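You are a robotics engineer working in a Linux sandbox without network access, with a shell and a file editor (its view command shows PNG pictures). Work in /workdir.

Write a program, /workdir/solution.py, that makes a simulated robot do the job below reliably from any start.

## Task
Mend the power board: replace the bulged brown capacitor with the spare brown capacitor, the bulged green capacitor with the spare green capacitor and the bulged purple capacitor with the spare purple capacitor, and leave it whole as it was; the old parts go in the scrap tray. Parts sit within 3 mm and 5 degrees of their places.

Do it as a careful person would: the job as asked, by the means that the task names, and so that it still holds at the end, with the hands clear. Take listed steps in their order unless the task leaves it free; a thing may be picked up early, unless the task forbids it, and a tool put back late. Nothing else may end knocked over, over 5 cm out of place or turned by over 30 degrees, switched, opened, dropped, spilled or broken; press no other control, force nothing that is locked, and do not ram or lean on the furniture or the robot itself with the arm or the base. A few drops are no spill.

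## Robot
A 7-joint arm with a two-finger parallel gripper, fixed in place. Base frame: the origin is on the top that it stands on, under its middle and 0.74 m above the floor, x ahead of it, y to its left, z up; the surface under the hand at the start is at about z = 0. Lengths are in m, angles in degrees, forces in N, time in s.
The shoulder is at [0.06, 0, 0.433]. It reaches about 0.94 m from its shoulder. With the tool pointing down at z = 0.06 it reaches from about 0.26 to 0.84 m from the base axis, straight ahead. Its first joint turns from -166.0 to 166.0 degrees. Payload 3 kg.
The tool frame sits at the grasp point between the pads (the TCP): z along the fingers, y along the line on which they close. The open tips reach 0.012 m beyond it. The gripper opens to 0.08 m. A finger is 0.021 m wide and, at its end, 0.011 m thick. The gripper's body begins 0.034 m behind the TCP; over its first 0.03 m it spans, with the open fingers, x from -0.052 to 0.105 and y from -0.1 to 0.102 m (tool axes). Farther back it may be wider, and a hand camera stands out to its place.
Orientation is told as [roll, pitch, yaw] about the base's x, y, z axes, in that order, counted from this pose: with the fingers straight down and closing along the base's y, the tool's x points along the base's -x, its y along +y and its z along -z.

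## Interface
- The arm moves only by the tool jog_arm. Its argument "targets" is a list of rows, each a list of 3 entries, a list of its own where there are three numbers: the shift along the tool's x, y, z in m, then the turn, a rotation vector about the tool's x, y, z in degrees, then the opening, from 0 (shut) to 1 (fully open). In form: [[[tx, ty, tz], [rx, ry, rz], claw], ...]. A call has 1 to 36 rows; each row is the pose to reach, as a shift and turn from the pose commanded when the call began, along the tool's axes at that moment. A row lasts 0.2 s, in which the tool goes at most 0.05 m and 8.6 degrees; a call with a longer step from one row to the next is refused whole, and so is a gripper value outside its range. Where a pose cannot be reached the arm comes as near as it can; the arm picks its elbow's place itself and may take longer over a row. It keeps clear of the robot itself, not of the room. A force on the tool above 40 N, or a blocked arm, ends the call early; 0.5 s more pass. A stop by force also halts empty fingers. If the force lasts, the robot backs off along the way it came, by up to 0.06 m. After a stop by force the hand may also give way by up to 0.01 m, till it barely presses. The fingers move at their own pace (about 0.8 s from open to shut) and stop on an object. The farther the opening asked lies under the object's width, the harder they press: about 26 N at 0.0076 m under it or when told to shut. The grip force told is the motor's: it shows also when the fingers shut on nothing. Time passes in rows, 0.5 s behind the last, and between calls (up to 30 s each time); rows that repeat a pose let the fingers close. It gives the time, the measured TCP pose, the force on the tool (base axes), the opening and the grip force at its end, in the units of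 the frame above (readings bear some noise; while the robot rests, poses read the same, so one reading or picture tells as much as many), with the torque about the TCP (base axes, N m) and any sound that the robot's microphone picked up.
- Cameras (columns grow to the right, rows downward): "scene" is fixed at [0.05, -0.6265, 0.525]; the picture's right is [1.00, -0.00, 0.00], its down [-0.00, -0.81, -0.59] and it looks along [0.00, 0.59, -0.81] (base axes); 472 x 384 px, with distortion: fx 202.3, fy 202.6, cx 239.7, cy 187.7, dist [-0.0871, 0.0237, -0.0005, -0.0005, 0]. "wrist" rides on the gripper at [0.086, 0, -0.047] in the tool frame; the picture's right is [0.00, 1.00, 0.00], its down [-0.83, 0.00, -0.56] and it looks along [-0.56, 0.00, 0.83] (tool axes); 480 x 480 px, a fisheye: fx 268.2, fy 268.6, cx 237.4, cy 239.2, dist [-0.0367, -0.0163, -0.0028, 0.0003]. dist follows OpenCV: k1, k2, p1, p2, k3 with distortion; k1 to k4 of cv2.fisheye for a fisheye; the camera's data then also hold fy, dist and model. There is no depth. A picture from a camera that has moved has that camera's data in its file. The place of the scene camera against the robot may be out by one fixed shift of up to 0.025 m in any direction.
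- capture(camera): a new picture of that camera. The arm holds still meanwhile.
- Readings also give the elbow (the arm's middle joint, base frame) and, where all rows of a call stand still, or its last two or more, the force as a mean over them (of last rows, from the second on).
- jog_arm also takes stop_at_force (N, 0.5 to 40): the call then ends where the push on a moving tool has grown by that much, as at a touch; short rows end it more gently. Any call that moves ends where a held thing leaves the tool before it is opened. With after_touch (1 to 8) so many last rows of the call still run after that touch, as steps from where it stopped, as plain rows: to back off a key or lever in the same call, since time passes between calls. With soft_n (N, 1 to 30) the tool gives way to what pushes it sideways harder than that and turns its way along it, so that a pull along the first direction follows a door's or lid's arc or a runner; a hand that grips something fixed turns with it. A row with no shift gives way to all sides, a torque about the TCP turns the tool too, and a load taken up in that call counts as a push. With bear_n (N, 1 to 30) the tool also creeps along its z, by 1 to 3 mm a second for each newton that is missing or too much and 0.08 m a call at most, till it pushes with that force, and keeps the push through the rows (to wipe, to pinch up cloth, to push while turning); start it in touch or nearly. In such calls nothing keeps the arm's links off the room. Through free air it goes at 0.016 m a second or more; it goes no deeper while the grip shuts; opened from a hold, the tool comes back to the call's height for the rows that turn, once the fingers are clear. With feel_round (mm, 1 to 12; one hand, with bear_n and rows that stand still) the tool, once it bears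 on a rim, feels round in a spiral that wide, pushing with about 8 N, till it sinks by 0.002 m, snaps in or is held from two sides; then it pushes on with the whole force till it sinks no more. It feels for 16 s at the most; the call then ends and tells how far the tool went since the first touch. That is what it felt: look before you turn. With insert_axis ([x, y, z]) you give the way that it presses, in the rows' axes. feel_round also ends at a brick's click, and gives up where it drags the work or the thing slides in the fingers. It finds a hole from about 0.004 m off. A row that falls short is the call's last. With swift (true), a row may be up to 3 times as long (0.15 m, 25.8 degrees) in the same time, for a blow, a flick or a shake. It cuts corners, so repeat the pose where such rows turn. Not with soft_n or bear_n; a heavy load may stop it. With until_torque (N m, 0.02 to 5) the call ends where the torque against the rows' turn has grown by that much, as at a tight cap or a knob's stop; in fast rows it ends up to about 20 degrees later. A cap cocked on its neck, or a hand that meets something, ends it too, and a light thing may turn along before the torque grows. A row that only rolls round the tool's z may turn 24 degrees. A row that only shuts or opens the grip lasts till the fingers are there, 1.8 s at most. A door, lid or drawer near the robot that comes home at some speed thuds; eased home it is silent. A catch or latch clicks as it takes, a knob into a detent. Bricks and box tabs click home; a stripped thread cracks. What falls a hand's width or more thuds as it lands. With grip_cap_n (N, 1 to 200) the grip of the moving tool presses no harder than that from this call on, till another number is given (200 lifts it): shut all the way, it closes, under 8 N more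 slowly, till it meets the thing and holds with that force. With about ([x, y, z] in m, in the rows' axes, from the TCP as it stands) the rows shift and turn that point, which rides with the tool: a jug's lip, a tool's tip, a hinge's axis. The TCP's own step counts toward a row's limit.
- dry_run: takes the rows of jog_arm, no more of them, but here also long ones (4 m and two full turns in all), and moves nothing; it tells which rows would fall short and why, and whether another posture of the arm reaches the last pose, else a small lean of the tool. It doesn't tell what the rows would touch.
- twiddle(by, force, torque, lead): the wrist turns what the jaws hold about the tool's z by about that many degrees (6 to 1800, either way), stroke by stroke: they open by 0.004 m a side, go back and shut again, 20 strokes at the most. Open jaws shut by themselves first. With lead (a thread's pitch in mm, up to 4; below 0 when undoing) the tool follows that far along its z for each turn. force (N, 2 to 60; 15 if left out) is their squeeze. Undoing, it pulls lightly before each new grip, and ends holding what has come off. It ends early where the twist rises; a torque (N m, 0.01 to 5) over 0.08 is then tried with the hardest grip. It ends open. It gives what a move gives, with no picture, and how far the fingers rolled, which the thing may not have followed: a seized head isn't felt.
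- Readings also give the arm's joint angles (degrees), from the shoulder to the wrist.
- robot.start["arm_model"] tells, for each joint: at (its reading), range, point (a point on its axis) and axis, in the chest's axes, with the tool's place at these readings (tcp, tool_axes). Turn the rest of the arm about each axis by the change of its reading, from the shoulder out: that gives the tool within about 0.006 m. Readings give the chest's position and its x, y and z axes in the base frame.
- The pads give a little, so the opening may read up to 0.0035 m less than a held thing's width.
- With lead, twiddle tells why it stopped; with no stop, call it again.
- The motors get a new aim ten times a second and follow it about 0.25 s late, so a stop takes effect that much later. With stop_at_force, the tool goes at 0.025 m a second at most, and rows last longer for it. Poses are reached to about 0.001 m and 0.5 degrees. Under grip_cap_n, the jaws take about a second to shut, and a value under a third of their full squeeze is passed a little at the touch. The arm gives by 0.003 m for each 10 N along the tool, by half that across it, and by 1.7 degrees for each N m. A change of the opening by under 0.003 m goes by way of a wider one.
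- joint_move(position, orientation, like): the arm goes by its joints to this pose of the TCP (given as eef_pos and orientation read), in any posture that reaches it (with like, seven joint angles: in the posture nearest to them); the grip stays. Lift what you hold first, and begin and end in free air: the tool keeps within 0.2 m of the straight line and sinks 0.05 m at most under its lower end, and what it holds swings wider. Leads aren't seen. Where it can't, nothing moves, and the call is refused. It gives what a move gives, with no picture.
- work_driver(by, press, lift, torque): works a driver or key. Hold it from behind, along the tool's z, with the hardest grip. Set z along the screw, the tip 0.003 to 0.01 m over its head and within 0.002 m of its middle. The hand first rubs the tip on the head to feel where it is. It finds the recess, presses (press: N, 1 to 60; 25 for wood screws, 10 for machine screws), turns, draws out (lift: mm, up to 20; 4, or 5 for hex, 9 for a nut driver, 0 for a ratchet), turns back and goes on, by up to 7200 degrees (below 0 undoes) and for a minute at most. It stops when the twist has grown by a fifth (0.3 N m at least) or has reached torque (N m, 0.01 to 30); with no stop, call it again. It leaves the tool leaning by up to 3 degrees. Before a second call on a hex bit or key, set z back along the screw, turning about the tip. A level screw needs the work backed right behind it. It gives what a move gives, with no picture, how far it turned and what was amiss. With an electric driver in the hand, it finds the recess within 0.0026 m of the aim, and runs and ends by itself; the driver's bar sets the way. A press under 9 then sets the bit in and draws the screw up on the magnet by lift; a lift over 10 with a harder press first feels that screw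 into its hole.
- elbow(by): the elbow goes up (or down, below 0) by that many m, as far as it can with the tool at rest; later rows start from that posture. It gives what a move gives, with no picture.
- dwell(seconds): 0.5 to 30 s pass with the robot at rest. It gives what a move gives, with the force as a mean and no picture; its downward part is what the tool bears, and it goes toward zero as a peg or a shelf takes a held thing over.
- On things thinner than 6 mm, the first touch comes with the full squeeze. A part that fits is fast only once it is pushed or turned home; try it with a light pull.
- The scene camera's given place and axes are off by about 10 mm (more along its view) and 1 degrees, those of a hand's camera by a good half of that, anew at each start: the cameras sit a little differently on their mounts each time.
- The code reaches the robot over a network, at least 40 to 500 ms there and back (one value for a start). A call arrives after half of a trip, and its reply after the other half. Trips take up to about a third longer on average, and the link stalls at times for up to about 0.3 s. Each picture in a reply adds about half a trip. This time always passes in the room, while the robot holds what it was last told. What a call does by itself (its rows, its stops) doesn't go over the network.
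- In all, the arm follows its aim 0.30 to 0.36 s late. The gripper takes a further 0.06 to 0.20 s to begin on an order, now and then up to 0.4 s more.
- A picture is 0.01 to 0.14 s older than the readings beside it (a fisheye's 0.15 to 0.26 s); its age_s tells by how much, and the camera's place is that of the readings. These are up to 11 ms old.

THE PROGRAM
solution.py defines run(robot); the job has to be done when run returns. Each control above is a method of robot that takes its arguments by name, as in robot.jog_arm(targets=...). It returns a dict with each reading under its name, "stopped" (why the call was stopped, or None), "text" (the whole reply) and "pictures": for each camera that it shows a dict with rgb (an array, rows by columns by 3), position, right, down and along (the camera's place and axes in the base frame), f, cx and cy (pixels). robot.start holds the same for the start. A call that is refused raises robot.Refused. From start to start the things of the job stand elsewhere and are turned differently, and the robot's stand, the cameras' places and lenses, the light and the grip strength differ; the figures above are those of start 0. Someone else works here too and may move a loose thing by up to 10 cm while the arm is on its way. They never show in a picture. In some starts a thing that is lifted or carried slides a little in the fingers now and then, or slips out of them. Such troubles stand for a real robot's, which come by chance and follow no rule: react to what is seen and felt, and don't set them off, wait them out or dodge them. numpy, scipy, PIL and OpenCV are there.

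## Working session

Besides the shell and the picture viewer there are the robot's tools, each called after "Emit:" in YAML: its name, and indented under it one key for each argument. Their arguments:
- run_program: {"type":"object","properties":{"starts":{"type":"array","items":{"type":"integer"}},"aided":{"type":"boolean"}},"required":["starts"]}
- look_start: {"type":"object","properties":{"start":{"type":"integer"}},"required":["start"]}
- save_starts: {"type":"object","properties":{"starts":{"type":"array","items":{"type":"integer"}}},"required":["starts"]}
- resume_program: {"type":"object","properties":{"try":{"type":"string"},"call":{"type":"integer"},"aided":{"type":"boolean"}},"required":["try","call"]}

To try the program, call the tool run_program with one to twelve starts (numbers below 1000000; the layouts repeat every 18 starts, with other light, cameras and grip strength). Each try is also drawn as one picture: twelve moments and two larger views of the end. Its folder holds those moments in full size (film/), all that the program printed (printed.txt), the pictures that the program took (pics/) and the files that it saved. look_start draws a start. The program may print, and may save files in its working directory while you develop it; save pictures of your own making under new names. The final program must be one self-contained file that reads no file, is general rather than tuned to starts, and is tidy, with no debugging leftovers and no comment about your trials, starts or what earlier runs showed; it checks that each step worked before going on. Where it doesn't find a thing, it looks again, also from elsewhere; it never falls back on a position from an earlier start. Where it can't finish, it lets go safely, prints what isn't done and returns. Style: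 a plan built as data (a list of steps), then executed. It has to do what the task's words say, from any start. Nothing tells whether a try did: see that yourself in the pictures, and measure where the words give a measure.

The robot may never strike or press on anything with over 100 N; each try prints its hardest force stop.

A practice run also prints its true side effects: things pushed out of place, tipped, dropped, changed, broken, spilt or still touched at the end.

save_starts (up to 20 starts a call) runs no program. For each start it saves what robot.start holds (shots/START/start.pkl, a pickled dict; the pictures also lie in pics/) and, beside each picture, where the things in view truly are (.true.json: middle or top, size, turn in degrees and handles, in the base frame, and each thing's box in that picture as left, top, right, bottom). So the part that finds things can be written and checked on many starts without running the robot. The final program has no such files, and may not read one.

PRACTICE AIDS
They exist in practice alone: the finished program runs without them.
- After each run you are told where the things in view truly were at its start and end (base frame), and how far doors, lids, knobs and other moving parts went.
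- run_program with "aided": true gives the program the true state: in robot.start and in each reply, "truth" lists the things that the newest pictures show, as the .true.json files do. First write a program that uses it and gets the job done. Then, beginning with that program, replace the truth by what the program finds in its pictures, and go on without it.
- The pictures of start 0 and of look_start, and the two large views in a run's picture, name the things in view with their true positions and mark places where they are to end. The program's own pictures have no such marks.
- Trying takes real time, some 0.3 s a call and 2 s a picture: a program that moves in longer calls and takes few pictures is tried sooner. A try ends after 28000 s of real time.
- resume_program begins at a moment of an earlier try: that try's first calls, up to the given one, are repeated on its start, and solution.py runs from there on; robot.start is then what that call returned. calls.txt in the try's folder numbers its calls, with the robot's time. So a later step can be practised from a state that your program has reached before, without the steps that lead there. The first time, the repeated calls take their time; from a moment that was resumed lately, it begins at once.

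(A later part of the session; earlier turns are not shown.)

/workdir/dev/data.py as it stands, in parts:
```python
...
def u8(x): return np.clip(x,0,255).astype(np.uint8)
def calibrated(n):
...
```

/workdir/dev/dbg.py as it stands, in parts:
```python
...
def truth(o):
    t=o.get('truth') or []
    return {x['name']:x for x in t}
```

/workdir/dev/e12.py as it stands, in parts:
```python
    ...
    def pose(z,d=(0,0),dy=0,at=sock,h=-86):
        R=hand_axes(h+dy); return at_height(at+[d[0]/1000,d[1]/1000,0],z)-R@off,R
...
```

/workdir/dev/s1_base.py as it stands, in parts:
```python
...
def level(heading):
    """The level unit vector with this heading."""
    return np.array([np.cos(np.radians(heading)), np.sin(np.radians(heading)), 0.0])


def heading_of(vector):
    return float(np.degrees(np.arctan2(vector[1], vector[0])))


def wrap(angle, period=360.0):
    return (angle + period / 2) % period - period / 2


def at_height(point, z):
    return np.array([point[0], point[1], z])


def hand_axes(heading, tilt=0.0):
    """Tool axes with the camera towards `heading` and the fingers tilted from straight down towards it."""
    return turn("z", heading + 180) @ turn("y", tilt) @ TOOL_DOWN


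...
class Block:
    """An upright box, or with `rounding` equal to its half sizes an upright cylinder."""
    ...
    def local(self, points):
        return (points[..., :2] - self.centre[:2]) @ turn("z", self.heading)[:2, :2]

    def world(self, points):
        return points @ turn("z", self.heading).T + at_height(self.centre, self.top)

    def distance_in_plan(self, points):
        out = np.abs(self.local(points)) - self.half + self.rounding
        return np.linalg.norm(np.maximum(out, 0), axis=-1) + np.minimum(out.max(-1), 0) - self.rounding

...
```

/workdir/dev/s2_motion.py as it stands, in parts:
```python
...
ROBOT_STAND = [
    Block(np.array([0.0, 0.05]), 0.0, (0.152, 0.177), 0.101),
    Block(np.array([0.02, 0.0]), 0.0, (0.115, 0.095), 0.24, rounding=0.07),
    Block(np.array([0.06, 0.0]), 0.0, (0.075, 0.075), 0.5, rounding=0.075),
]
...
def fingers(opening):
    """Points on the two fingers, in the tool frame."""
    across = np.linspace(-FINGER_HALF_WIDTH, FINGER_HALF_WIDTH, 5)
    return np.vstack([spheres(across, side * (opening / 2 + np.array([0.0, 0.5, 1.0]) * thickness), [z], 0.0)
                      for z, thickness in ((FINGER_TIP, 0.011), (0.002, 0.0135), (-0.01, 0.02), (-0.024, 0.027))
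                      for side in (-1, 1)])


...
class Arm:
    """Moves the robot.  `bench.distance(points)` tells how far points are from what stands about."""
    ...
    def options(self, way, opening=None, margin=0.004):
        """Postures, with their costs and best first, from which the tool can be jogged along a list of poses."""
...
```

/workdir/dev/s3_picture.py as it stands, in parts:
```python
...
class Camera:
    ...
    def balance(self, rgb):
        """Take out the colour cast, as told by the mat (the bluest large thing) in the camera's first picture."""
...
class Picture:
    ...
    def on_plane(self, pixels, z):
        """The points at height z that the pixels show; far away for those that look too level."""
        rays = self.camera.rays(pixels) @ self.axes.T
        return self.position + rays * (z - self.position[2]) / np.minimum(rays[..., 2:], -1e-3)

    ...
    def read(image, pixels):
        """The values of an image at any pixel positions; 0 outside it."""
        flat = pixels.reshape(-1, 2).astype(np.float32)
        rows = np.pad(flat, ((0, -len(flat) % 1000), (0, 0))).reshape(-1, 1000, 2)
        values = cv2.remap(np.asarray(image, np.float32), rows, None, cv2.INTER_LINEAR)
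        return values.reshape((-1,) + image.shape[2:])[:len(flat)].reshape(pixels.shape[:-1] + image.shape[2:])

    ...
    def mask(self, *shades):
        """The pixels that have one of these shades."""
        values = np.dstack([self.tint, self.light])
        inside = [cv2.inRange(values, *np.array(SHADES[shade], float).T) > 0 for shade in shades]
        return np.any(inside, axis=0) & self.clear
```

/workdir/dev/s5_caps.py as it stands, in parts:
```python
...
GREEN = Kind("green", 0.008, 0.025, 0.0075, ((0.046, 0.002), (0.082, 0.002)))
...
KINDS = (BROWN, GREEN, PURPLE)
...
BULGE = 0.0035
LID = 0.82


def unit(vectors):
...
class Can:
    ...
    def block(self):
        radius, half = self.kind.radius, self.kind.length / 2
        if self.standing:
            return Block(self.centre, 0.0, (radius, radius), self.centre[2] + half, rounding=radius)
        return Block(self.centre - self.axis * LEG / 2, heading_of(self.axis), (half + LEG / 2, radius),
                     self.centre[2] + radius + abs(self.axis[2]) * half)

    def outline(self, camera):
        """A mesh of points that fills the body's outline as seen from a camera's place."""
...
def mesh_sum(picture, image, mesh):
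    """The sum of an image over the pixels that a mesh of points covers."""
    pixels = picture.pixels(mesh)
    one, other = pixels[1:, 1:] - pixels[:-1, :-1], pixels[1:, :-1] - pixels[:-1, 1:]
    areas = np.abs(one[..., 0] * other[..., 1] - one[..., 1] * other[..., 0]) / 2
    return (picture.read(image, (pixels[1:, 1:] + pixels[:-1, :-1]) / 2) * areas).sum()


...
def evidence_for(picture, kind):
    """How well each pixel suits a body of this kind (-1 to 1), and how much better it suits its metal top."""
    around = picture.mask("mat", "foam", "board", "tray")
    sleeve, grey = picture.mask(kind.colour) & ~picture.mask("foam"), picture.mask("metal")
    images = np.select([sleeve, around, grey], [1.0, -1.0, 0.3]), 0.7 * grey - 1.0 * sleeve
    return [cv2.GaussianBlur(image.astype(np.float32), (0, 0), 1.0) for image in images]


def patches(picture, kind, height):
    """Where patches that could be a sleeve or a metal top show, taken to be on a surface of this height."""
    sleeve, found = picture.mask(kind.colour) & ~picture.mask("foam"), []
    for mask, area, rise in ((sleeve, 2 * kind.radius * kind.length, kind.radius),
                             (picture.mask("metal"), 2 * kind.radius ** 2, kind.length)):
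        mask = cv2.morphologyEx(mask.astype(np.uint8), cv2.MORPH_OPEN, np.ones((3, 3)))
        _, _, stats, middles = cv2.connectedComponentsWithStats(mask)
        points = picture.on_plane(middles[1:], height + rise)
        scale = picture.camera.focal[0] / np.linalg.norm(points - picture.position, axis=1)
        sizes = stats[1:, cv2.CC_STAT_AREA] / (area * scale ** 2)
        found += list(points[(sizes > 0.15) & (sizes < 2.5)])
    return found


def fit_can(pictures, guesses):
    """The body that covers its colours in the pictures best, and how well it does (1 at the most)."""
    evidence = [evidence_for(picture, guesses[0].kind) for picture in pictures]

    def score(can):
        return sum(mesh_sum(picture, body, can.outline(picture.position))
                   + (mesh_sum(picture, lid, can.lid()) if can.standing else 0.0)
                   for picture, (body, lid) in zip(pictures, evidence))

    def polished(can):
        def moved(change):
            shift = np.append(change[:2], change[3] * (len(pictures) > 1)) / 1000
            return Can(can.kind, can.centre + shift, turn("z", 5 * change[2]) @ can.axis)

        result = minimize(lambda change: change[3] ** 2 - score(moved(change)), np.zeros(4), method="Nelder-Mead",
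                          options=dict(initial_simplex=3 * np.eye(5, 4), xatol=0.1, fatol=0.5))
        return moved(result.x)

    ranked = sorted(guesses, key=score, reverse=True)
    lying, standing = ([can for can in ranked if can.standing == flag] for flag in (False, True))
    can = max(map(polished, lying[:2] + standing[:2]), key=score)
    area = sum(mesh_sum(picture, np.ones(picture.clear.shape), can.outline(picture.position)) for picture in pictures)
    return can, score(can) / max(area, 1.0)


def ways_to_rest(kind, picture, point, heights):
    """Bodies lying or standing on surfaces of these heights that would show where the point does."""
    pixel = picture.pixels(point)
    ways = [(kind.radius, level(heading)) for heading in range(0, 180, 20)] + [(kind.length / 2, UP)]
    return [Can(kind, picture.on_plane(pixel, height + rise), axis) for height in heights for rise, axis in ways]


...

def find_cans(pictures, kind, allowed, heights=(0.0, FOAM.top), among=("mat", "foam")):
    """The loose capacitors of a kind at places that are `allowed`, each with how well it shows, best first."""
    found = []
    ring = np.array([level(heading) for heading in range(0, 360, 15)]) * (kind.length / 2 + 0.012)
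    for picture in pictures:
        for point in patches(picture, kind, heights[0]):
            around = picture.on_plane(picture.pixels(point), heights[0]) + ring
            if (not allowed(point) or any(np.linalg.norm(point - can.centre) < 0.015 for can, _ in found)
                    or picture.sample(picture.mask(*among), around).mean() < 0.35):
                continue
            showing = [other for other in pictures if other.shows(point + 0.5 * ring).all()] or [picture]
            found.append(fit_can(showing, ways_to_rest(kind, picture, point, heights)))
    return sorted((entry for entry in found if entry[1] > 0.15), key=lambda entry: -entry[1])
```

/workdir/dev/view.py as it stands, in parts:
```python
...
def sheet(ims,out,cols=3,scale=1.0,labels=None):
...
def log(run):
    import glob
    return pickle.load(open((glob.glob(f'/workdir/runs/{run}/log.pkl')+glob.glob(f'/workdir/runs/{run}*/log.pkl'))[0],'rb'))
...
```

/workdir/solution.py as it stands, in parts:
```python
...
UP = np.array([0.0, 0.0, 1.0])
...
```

View /workdir/v/a.png

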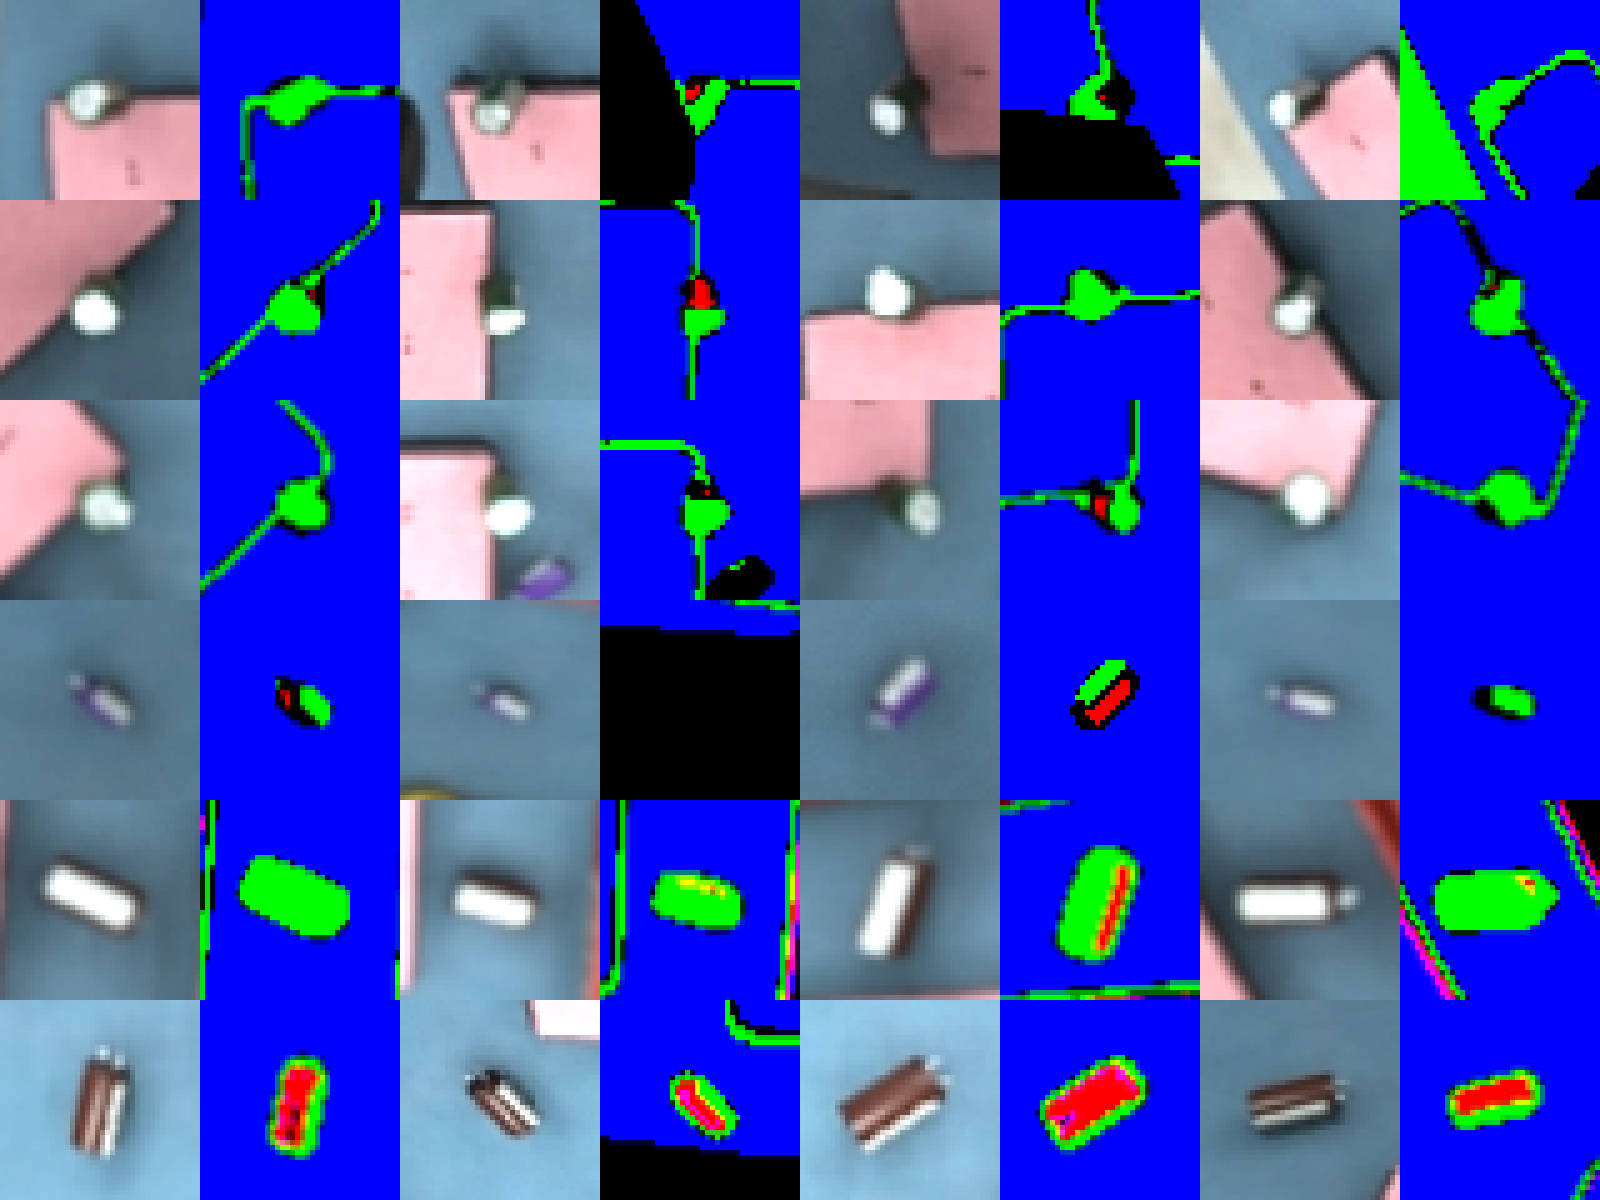

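```bash
cd /workdir/dev; python - <<'E'
s=open('s5_caps.py').read()
a=s.index('def patches'); b=s.index('def fit_can')
s=s[:a]+'''def leads(pictures, kind, allowed, height=0.0):
    """Allowed places where something small lies on a surface of this height, the likeliest for the kind first."""
    found = []
    for picture in pictures:
        sleeve = picture.mask(kind.colour) & ~picture.mask("foam")
        odd = picture.clear & ~picture.mask(*SURROUNDINGS) & allowed(picture.on_plane(picture.grid, height))
        count, labels = cv2.connectedComponents(cv2.morphologyEx(odd.astype(np.uint8), cv2.MORPH_OPEN, np.ones((4, 4))))
        for blob in (labels == label for label in range(1, count)):
            point = picture.on_plane(picture.grid[blob].mean(0), height + kind.radius)
            scale = picture.camera.focal[0] / np.linalg.norm(point - picture.position)
            spread = np.sqrt(np.linalg.eigvalsh(np.cov(picture.grid[blob].T))) / scale
            if spread[0] > 0.0019 and spread[1] < 0.025:
                merit = 0.1 + min(sleeve[blob].sum() / (2 * kind.radius * kind.length * scale ** 2), 1.0)
                found.append((merit, point))
    ranked = sorted(found, key=lambda lead: -sum(merit for merit, point in found
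                                                 if np.linalg.norm(point - lead[1]) < 0.02) - lead[0])
    points = [point for _, point in ranked]
    return [point for k, point in enumerate(points)
            if all(np.linalg.norm(point - earlier) > 0.02 for earlier in points[:k])]


'''+s[b:]
s=s[:s.index('def find_cans')]
s=s.replace('''picture.mask("mat", "foam", "board", "tray")''','picture.mask(*SURROUNDINGS)')
s=s.replace("LID = 0.82\n",'LID = 0.82\nSURROUNDINGS = ("mat", "foam", "board", "tray")\n')
s=s.replace('''    area = sum(mesh_sum(picture, np.ones(picture.clear.shape), can.outline(picture.position)) for picture in pictures)
    return can, score(can) / max(area, 1.0)
''','''    area, sleeve = np.sum([[mesh_sum(picture, image, can.outline(picture.position))
                            for image in (np.ones(body.shape), body > 0.6)]
                           for picture, (body, _) in zip(pictures, evidence)], axis=0)
    return can, min(score(can), 2 * sleeve) / max(area, 1.0)
''')
open('s5_caps.py','w').write(s)
E
cat > t.py <<'E'
from data import *
import time
ims=[]
for n in range(18):
    d=calibrated(n); out=[]; t0=time.time(); S=d.P['survey'][:3]; B=d.B
    ok=lambda pt: (B['table'].distance_in_plan(pt)<-0.002) & (B['leaflet'].local(pt)[...,1]<-0.102) & (B['board'].distance_in_plan(pt)>0.02) & (B['tray'].distance_in_plan(pt)>0) & (np.linalg.norm(pt,axis=-1)<0.88) & (ROBOT_STAND[0].distance_in_plan(pt)>0.01)
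    for k in KINDS:
        c=np.array(S[0].truth.get(f'spare {k.colour} capacitor',d.T[f'spare {k.colour} capacitor'])['centre'])
        C=leads(S,k,ok); P=d.P[k.colour]
        Q=[]
        for kk in KINDS:
            pt=min(leads(P[:1],kk,ok),key=lambda p:np.linalg.norm(p-c)); Q.append(fit_can(P,ways_to_rest(kk,P[0],pt,(0,0.013)))[1])
        out.append(k.colour[0]+' '+' '.join(f"{np.linalg.norm(p-c)*1000:.0f}" for p in C)+f' {np.round(Q,2)}')
    print(n,' | '.join(out),round(time.time()-t0,1))
E
python t.py
```

```text
0 b 0 300 130 210 289 481 283 483 288 462 [ 0.89 -0.01  0.  ] | g 5 125 130 213 361 338 339 253 361 340 [-0.06  0.64  0.  ] | p 4 213 133 81 314 471 473 380 300 300 [-0.31 -0.19  0.82] 8.8
1 b 3 394 91 495 564 61 815 [0.88 0.   0.  ] | g 4 481 108 415 95 729 413 [-0.12  0.    0.  ] | p 7 551 101 335 64 818 515 [-0.21 -0.09  0.82] 11.6
2 b 6 227 275 576 74 877 [0.81 0.   0.  ] | g 18 454 178 225 715 470 [0.05 0.26 0.  ] | p 2 502 177 78 805 296 [-0.32 -0.22  0.79] 8.8
3 b 4 496 480 173 171 454 423 637 446 466 [0.73 0.   0.  ] | g 4 177 323 619 590 555 421 657 640 673 [0.   0.86 0.  ] | p 5 325 177 296 271 392 813 610 330 [-0.27 -0.14  0.75] 13.1
4 b 2 397 336 273 280 83 [0.78 0.   0.  ] | g 4 276 80 449 365 350 [0.   0.78 0.  ] | p 1 269 84 514 290 333 [0.   0.   0.88] 12.8
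5 b 5 258 40 280 352 458 357 488 198 [0.79 0.   0.  ] | g 5 317 275 666 165 701 260 541 279 [-0.22  0.86  0.  ] | p 6 49 326 448 404 475 234 350 295 [-0.21 -0.1   0.78] 8.1
6 b 3 210 144 381 322 548 76 [0.55 0.   0.  ] | g 5 230 142 641 82 411 458 [-0.21  0.85 -0.  ] | p 4 215 233 432 246 531 245 [-0.71 -0.69 -0.23] 9.0
7 b 5 273 247 134 93 [0.82 0.   0.  ] | g 3 138 404 367 201 [0.02 0.86 0.  ] | p 3 198 85 212 168 [-0.23 -0.1   0.6 ] 11.0
8 b 5 52 149 102 178 395 294 537 [0.81 0.   0.  ] | g 4 61 201 156 232 441 350 483 [-0.08  0.85  0.  ] | p 3 197 144 102 122 253 163 672 [-0.3  -0.17  0.75] 9.3
9 b 5 86 325 50 303 630 [0.82 0.   0.  ] | g 25 130 76 227 679 393 [0.01 0.6  0.  ] | p 4 58 140 358 601 284 [-0.22 -0.1   0.83] 9.7
10 b 4 25 491 441 321 179 276 475 [0.85 0.   0.  ] | g 6 573 173 101 280 163 468 642 [-0.18  0.89  0.  ] | p 3 621 94 267 194 258 548 730 [-0.21 -0.09  0.79] 8.0
11 b 3 506 367 128 [0.84 0.   0.  ] | g 5 322 130 509 [-0.17  0.82 -0.  ] | p 1 321 368 230 [-0.09 -0.13  0.84] 8.0
12 b 2 204 179 533 832 20 214 [0.85 0.   0.  ] | g 16 203 56 677 221 360 342 [0.02 0.44 0.  ] | p 4 50 175 732 195 310 392 [-0.32 -0.14  0.8 ] 8.4
13 b 2 271 95 67 825 [ 0.84 -0.01  0.  ] | g 2 363 69 96 786 [-0.26  0.9  -0.  ] | p 4 62 331 71 850 [-0.25 -0.13  0.88] 7.5
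14 b 4 491 490 436 137 83 107 [0.87 0.   0.  ] | g 2 346 131 182 411 194 396 [-0.16  0.74 -0.  ] | p 1 515 186 27 83 454 473 [ 0.03 -0.2   0.73] 8.7
15 b 5 324 643 125 78 689 [0.8 0.  0. ] | g 4 582 45 84 270 667 [-0.22  0.88  0.  ] | p 5 547 50 131 248 657 [-0.26 -0.16  0.85] 11.6
16 b 2 422 62 137 561 363 [0.78 0.   0.  ] | g 7 60 127 619 412 424 [0.   0.89 0.  ] | p 4 133 130 586 291 443 [-0.25 -0.14  0.86] 10.9
17 b 5 367 359 232 132 320 63 183 112 89 352 112 74 141 190 [0.84 0.   0.  ] | g 3 111 228 171 495 46 117 142 427 169 189 88 413 467 460 [-0.19  0.9  -0.  ] | p 3 118 132 88 76 54 66 418 469 129 123 52 319 422 452 439 [-0.35 -0.26  0.84] 7.7
```

```bash
cd /workdir/dev; python - <<'E'
s=open('s5_caps.py').read()
a=s.index('def leads'); b=s.index('def fit_can')
s=s[:a]+'''def blobs(mask):
    """The pixel positions of each patch in a mask, thin lines left out."""
    count, labels = cv2.connectedComponents(cv2.morphologyEx(mask.astype(np.uint8), cv2.MORPH_OPEN, np.ones((4, 4))))
    pixels = np.argwhere(labels)
    return [pixels[labels[labels > 0] == label, ::-1] for label in range(1, count)]


def leads(pictures, kind, allowed, height=0.0):
    """Allowed places where something small lies on a surface of this height, the likeliest for the kind first."""
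    found = []
    for picture in pictures:
        odd = picture.clear & ~picture.mask(*SURROUNDINGS)
        odd[odd] = allowed(picture.on_plane(picture.grid[odd], height))
        sleeve = picture.mask(kind.colour) & odd
        for pixels in blobs(odd) + blobs(sleeve):
            point = picture.on_plane(pixels.mean(0), height + kind.radius)
            scale = picture.camera.focal[0] / np.linalg.norm(point - picture.position)
            spread = np.sqrt(np.linalg.eigvalsh(np.cov(pixels.T))) / scale
            if spread[0] > 0.0016 and spread[1] < 0.025:
                share = sleeve[pixels[:, 1], pixels[:, 0]].sum() / (2 * kind.radius * kind.length * scale ** 2)
                found.append((0.1 + min(share, 1.0) * min(0.012 / spread[1], 1.0) ** 2, point))
    found.sort(key=lambda lead: -lead[0] - sum(merit for merit, point in found if apart(point, lead[1]) < 0.02))
    points = [point for _, point in found]
    return [point for k, point in enumerate(points) if all(apart(point, earlier) > 0.015 for earlier in points[:k])]


'''+s[b:]
a=s.index('    area, sleeve = np.sum'); b=s.index('def ways_to_rest')
s=s[:a]+'''    area, sleeve = np.array([[mesh_sum(picture, image, can.outline(picture.position)) + 1e-3
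                              for image in (np.ones(body.shape), body > 0.6)]
                             for picture, (body, _) in zip(pictures, evidence)]).T
    return can, min(score(can) / area.sum(), 2.5 * (sleeve / (area + 1)).max())


'''+s[b:]
open('s5_caps.py','w').write(s)
s=open('s1_base.py').read()
s=s.replace('''def hand_axes(''','''def apart(one, other):
    """The distance in plan."""
    return np.linalg.norm(one[..., :2] - other[..., :2], axis=-1)


def hand_axes(''')
open('s1_base.py','w').write(s)
E
cat > t.py <<'E'
from data import *
for n in (1,2,9,12):
    d=calibrated(n); k=GREEN; P=d.P['green']; c=np.array(d.T['spare green capacitor']['centre'])
    L=[p for p in leads(P,k,lambda p:apart(p,c)<0.05)]; print(n,[(round(apart(pt,c)*1000),fit_can(P,[w for p in P for w in ways_to_rest(k,p,pt,(0,0.013))])) for pt in L[:2]])
c4=calibrated(4); ims=[]; lab=[]
for run in ('016_start4','017_start4'):
    L=log(run); last=L[0][2]
    for i,(c,k,o) in enumerate(L):
        if c=='capture' and 'wrist' in o['pictures']:
            ims.append(u8(c4.cam.balance(o['pictures']['wrist']['rgb']))[160:400,120:360]); lab.append(f'{run[:3]} {i}')
sheet(ims,'../v/a.png',cols=4,scale=2,labels=lab)
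E
python t.py
```

```text
1 [(4, (Can(kind=Kind(colour='green', radius=0.008, length=0.025, pitch=0.0075, sockets=((0.046, 0.002), (0.082, 0.002))), centre=array([0.522, 0.26 , 0.008]), axis=array([-0.468,  0.884,  0.   ])), np.float64(0.8506484751357015)))]
2 [(2, (Can(kind=Kind(colour='green', radius=0.008, length=0.025, pitch=0.0075, sockets=((0.046, 0.002), (0.082, 0.002))), centre=array([ 0.483, -0.149,  0.025]), axis=array([0., 0., 1.])), np.float64(0.37766976684381504)))]
9 [(8, (Can(kind=Kind(colour='green', radius=0.008, length=0.025, pitch=0.0075, sockets=((0.046, 0.002), (0.082, 0.002))), centre=array([0.576, 0.041, 0.026]), axis=array([0., 0., 1.])), np.float64(0.6607054899990619)))]
12 [(2, (Can(kind=Kind(colour='green', radius=0.008, length=0.025, pitch=0.0075, sockets=((0.046, 0.002), (0.082, 0.002))), centre=array([ 0.381, -0.326,  0.026]), axis=array([0., 0., 1.])), np.float64(0.5858428029626471)))]
```

View /workdir/v/a.png

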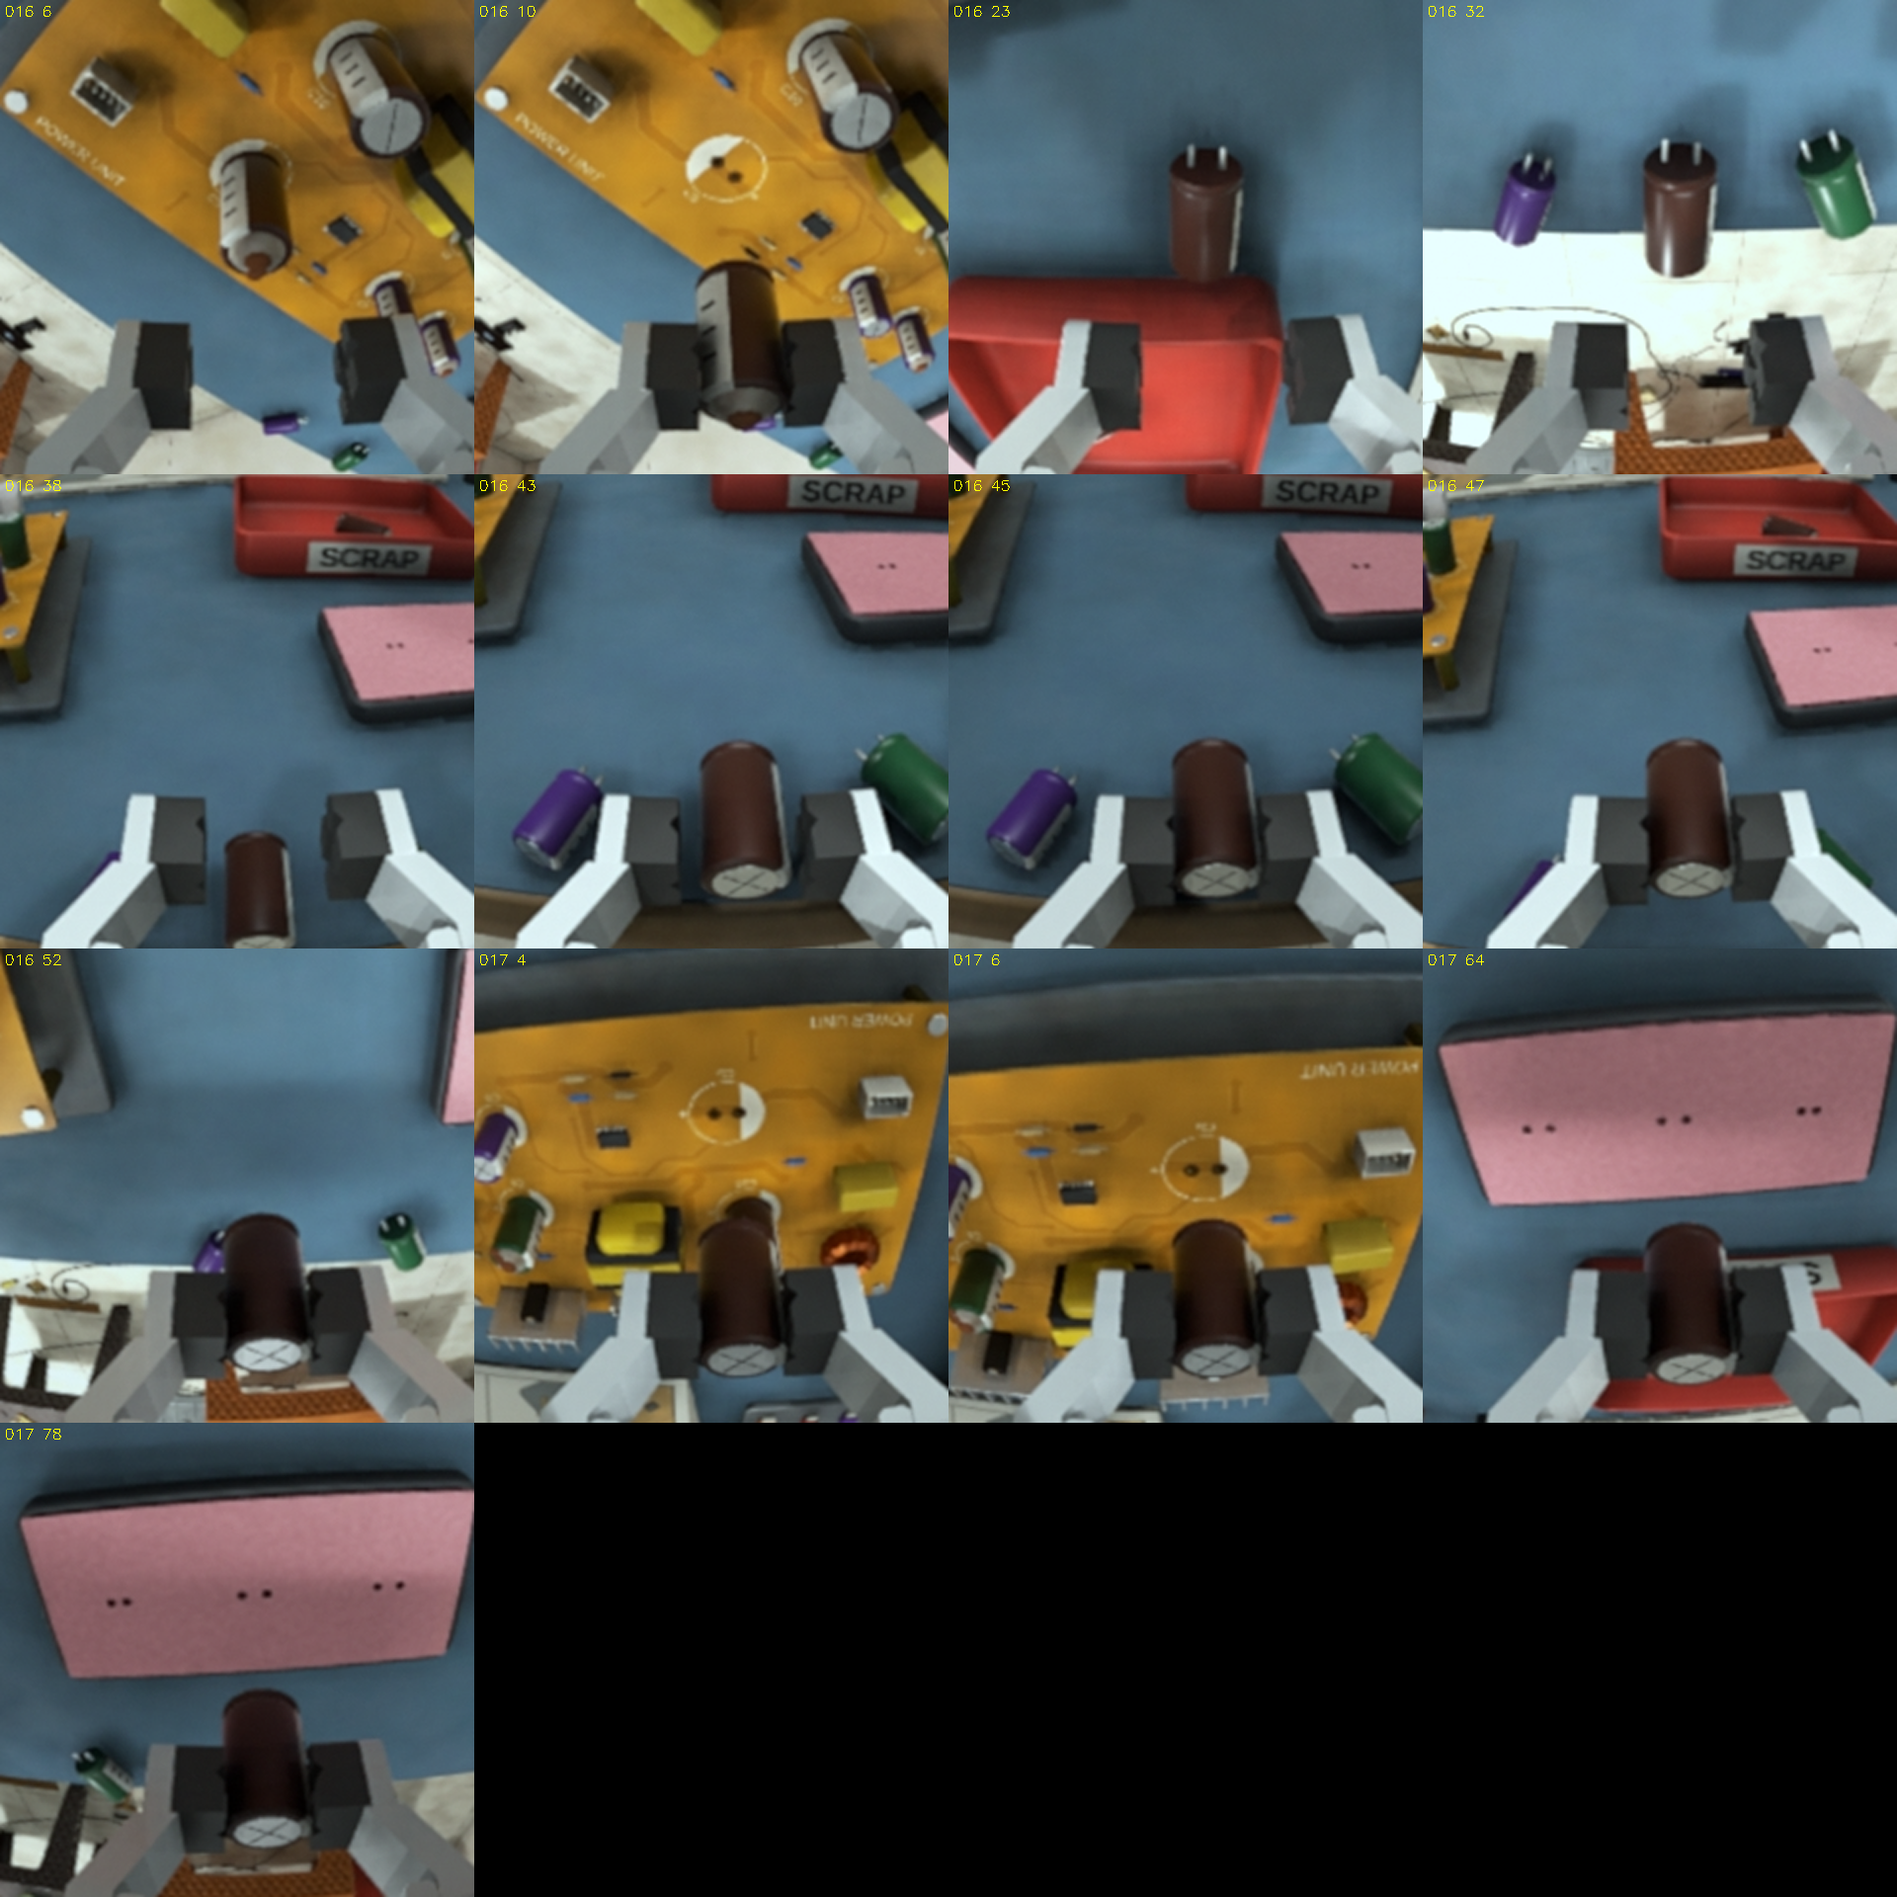

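```bash
cd /workdir/dev; cat > s7_bench.py <<'E'
# --------------------------------------------------------------------------- what stands on the table

BOARD_PARTS = [  # middle, half sizes and top of the base plate, the transformer, the heat sinks and the low parts
    ((0.0, 0.0), (0.112, 0.082), 0.007),
    ((0.004, 0.013), (0.017, 0.018), 0.057),
    ((0.0, 0.058), (0.08, 0.012), 0.063),
    ((-0.072, 0.0), (0.014, 0.052), 0.048),
]
TRAY_FLOOR = 0.004
STORE_HEIGHT = 0.14


class Bench:
    """What has been seen on the table.  Until all large things are, the space under `ceiling` counts as taken."""

    def __init__(self):
        self.table = self.leaflet = None
        self.ceiling = LEAFLET_HEIGHT + 0.015
        self.slabs, self.loose, self.emptied = {}, {}, set()

    @property
    def inward(self):
        return self.table.heading + 90

    def from_edge(self, along, depth):
        """The point on the table this far along the front edge from the robot, and this far in from it."""
        foot = self.table.local(np.zeros(3))[0]
        return self.table.world(np.array([foot - np.sign(foot) * along, depth - self.table.half[1], 0.0]))

    def socket(self, kind, index):
        return self.slabs[BOARD].world(np.array([*kind.sockets[index], 0.0]))

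    def things(self, ignoring=None):
        """Blocks for all that stands on the table, but for one loose capacitor or one socket's."""
        board, foam, tray, leaflet = self.slabs[BOARD], self.slabs[FOAM], self.slabs[TRAY], self.leaflet
        blocks = [board, foam, replace(foam, half=(0.07, 0.035), top=0.007)]
        blocks += [Block(board.world(np.array([*middle, 0])), board.heading, half, top) for middle, half, top in BOARD_PARTS]
        blocks += [Block(self.socket(kind, index), 0.0, (kind.radius,) * 2, BOARD.top + kind.length + BULGE,
                         rounding=kind.radius)
                   for kind in KINDS for index in (0, 1) if (kind, index) not in self.emptied | {ignoring}]
        for x, y in ((1, 0), (-1, 0), (0, 1), (0, -1)):
            middle = np.array([x * (tray.half[0] - 0.002), y * (tray.half[1] - 0.002), 0])
            blocks.append(replace(tray, centre=tray.world(middle), half=np.where([x, y], 0.002, tray.half)))
        for share in np.arange(8) / 8:
            blocks.append(Block(leaflet.centre + level(leaflet.heading + 90) * share * leaflet.half[1], leaflet.heading,
                                (leaflet.half[0], leaflet.half[1] * (1 - share)), leaflet.top * (share + 0.1)))
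        return blocks + [can.block() for name, can in self.loose.items() if name != ignoring]

    def surroundings(self):
        """Blocks for the table, the wall behind it and the bottles stored beside the leaflet."""
        back = self.table.local(self.leaflet.centre)[1] + self.table.half[1] if self.leaflet else 2 * self.table.half[1]
        return [self.table, Block(self.from_edge(0.7, back + 0.41), self.table.heading, (1.2, 0.3), 2.0),
                Block(self.from_edge(1.1, back + 0.1), self.table.heading, (0.42, 0.17), STORE_HEIGHT)]

    def distance(self, points):
        gaps = [block.distance(points) for block in self.surroundings() + ([] if self.ceiling else self.things())]
        return np.min(gaps + ([points[..., 2] - self.ceiling] if self.ceiling else []), axis=0)

    def finger_room(self, pose, opening, ignoring):
        """The gap between the fingers and all but what they grasp and what they stand on."""
        points = pose[0] + fingers(opening)[:, :3] @ pose[1].T + 0.003 * UP
        return min(block.distance(points).min() for block in self.things(ignoring))

    def floor_under(self, point):
        """The height of what a loose thing at this place rests on."""
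        floors = ((BOARD, BOARD.top), (FOAM, FOAM.top), (TRAY, TRAY_FLOOR))
        return max([height for slab, height in floors if self.slabs[slab].distance_in_plan(point) < 0], default=0.0)

    def on_open_table(self, points):
        """Which points lie where a loose part may be: within reach and neither on the board nor in the tray."""
        return ((self.table.distance_in_plan(points) < -0.002) & (np.linalg.norm(points, axis=-1) < 0.88)
                & (self.leaflet.local(points)[..., 1] < -self.leaflet.half[1] - 0.005)
                & (self.slabs[BOARD].distance_in_plan(points) > 0.018) & (self.slabs[TRAY].distance_in_plan(points) > 0)
                & (ROBOT_STAND[0].distance_in_plan(points) > 0.01))


E
cat >> data.py <<'E'
def bench_of(d):
    b=Bench(); B=d.B; b.table=B['table']; b.leaflet=B['leaflet']; bd=B['board']
    b.slabs={BOARD:replace(bd,heading=bd.heading+180*(abs(wrap(bd.heading-d.T['dead power board']['yaw']))>90)),FOAM:B['foam'],TRAY:B['tray']}; b.ceiling=None
    for k in KINDS:
        t=d.T[f'spare {k.colour} capacitor']; ax=UP if t['tilt']<45 else level(t['yaw']+90); b.loose[k]=Can(k,np.array(t['centre'])+ax*0.003,ax)
    return b
class Fake:
    def __init__(s,d): s.start=d.start
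E
cat > t.py <<'E'
from data import *
for n in range(18):
    d=calibrated(n); b=bench_of(d); a=Arm(Fake(d),b); out=[]
    for k in KINDS:
        can=b.loose[k]
        if not can.standing:
            r=[[b.finger_room((at_height(can.centre+can.axis*s,0.0145),hand_axes(heading_of(can.axis))),2*k.radius+2*m,k)*1000 for s in (-0.008,0,0.008)] for m in (0.004,)]
            o=[len(a.options([(at_height(can.centre,z),hand_axes(heading_of(can.axis)+h)) for z in (0.06,0.0145)],2*k.radius+0.008)) for h in (0,180)]
            out.append(f'{k.colour[0]} {np.round(r[0]).astype(int)} {o}')
        del b.loose[k]
    S=[]
    for k in KINDS:
        s=b.socket(k,0); z=BOARD.top+k.length-0.003
        S.append(''.join('#' if a.options([(at_height(s,zz),hand_axes(b.slabs[BOARD].heading+h)) for zz in (z+0.04,z)],2*k.radius+0.005) else '.' for h in range(0,360,45)))
    sp=''.join('#' if a.options([(b.from_edge(x,0.012)+z*UP,hand_axes(b.inward,90)) for z in (0.05,0.0125)],0.028,0.002) else '.' for x in np.arange(0.2,0.71,0.05))
    print(n,' | '.join(out),S,sp)
print([[round(b.finger_room((at_height(b.socket(k,0),BOARD.top+k.length-0.004),hand_axes(b.slabs[BOARD].heading+h)),2*k.radius+0.005,(k,0))*1000,1) for h in range(0,180,15)] for k in KINDS])
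E
python t.py
```

```text
0 b [36 34 33] [28, 24] | g [14  7  0] [17, 26] | p [36 30 26] [24, 19] ['########', '########', '########'] .#######...
1 b [27 22 18] [19, 23] | g [10  2 -1] [21, 25] | p [28 36 44] [17, 28] ['########', '########', '########'] ########...
2 b [30 33 38] [20, 22] | p [28 25 17] [25, 18] ['########', '########', '########'] ########...
3 b [56 48 40] [0, 38] | g [126 134 142] [40, 40] | p [28 24 21] [25, 19] ['##.#.#.#', '########', '########'] #######....
4 b [23 15  7] [0, 0] | g [37 42 48] [19, 21] | p [53 59 66] [33, 29] ['########', '########', '########'] ########...
5 b [10  7  4] [32, 35] | g [70 65 57] [23, 23] | p [42 49 50] [32, 32] ['##......', '########', '########'] ..########.
6 b [ 8 11  4] [21, 27] | g [17 25 33] [23, 16] | p [41 48 56] [37, 35] ['########', '########', '########'] ..########.
7 b [63 55 48] [22, 21] | g [83 91 99] [19, 23] | p [129 130 132] [14, 22] ['####.###', '########', '########'] ########...
8 b [19 15 12] [18, 27] | g [20 24 28] [21, 24] | p [43 39 35] [25, 17] ['########', '########', '########'] #########..
9 b [ 8  3 -1] [32, 30] | p [35 43 51] [26, 32] ['####.###', '########', '########'] ..########.
10 b [5 5 4] [21, 26] | g [36 40 43] [24, 23] | p [69 74 78] [13, 25] ['########', '########', '########'] ########...
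11 b [25 21 16] [23, 16] | g [27 27 27] [23, 17] | p [47 55 63] [34, 0] ['########', '########', '########'] ..########.
12 b [35 42 49] [22, 21] | p [-5 -1  2] [18, 21] ['.##...#.', '########', '########'] #########..
13 b [41 39 34] [21, 22] | g [ 6 14 22] [22, 20] | p [44 42 42] [25, 14] ['########', '########', '########'] ########...
14 b [25 18 13] [34, 34] | g [26 26 27] [0, 21] | p [33 28 23] [20, 20] ['####.###', '########', '########'] ########...
15 b [37 41 46] [20, 21] | g [12 12  4] [24, 15] | p [11  3 -1] [25, 18] ['########', '########', '########'] ########...
16 b [28 25 23] [33, 22] | g [51 59 67] [20, 19] | p [30 22 14] [22, 19] ['########', '########', '########'] ..########.
17 b [21 27 33] [17, 23] | g [16 24 32] [29, 40] | p [20 24 28] [30, 16] ['##......', '########', '########'] #######....
[[np.float64(7.1), np.float64(7.1), np.float64(6.5), np.float64(4.7), np.float64(3.4), np.float64(3.6), np.float64(5.6), np.float64(3.6), np.float64(3.4), np.float64(4.7), np.float64(7.7), np.float64(6.5)], [np.float64(7.5), np.float64(6.0), np.float64(3.9), np.float64(0.6), np.float64(-1.0), np.float64(-0.9), np.float64(1.0), np.float64(-0.9), np.float64(-1.0), np.float64(2.5), np.float64(5.6), np.float64(6.6)], [np.float64(1.9), np.float64(1.5), np.float64(3.0), np.float64(7.9), np.float64(4.0), np.float64(4.9), np.float64(5.5), np.float64(4.9), np.float64(4.0), np.float64(7.1), np.float64(1.5), np.float64(1.6)]]
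```

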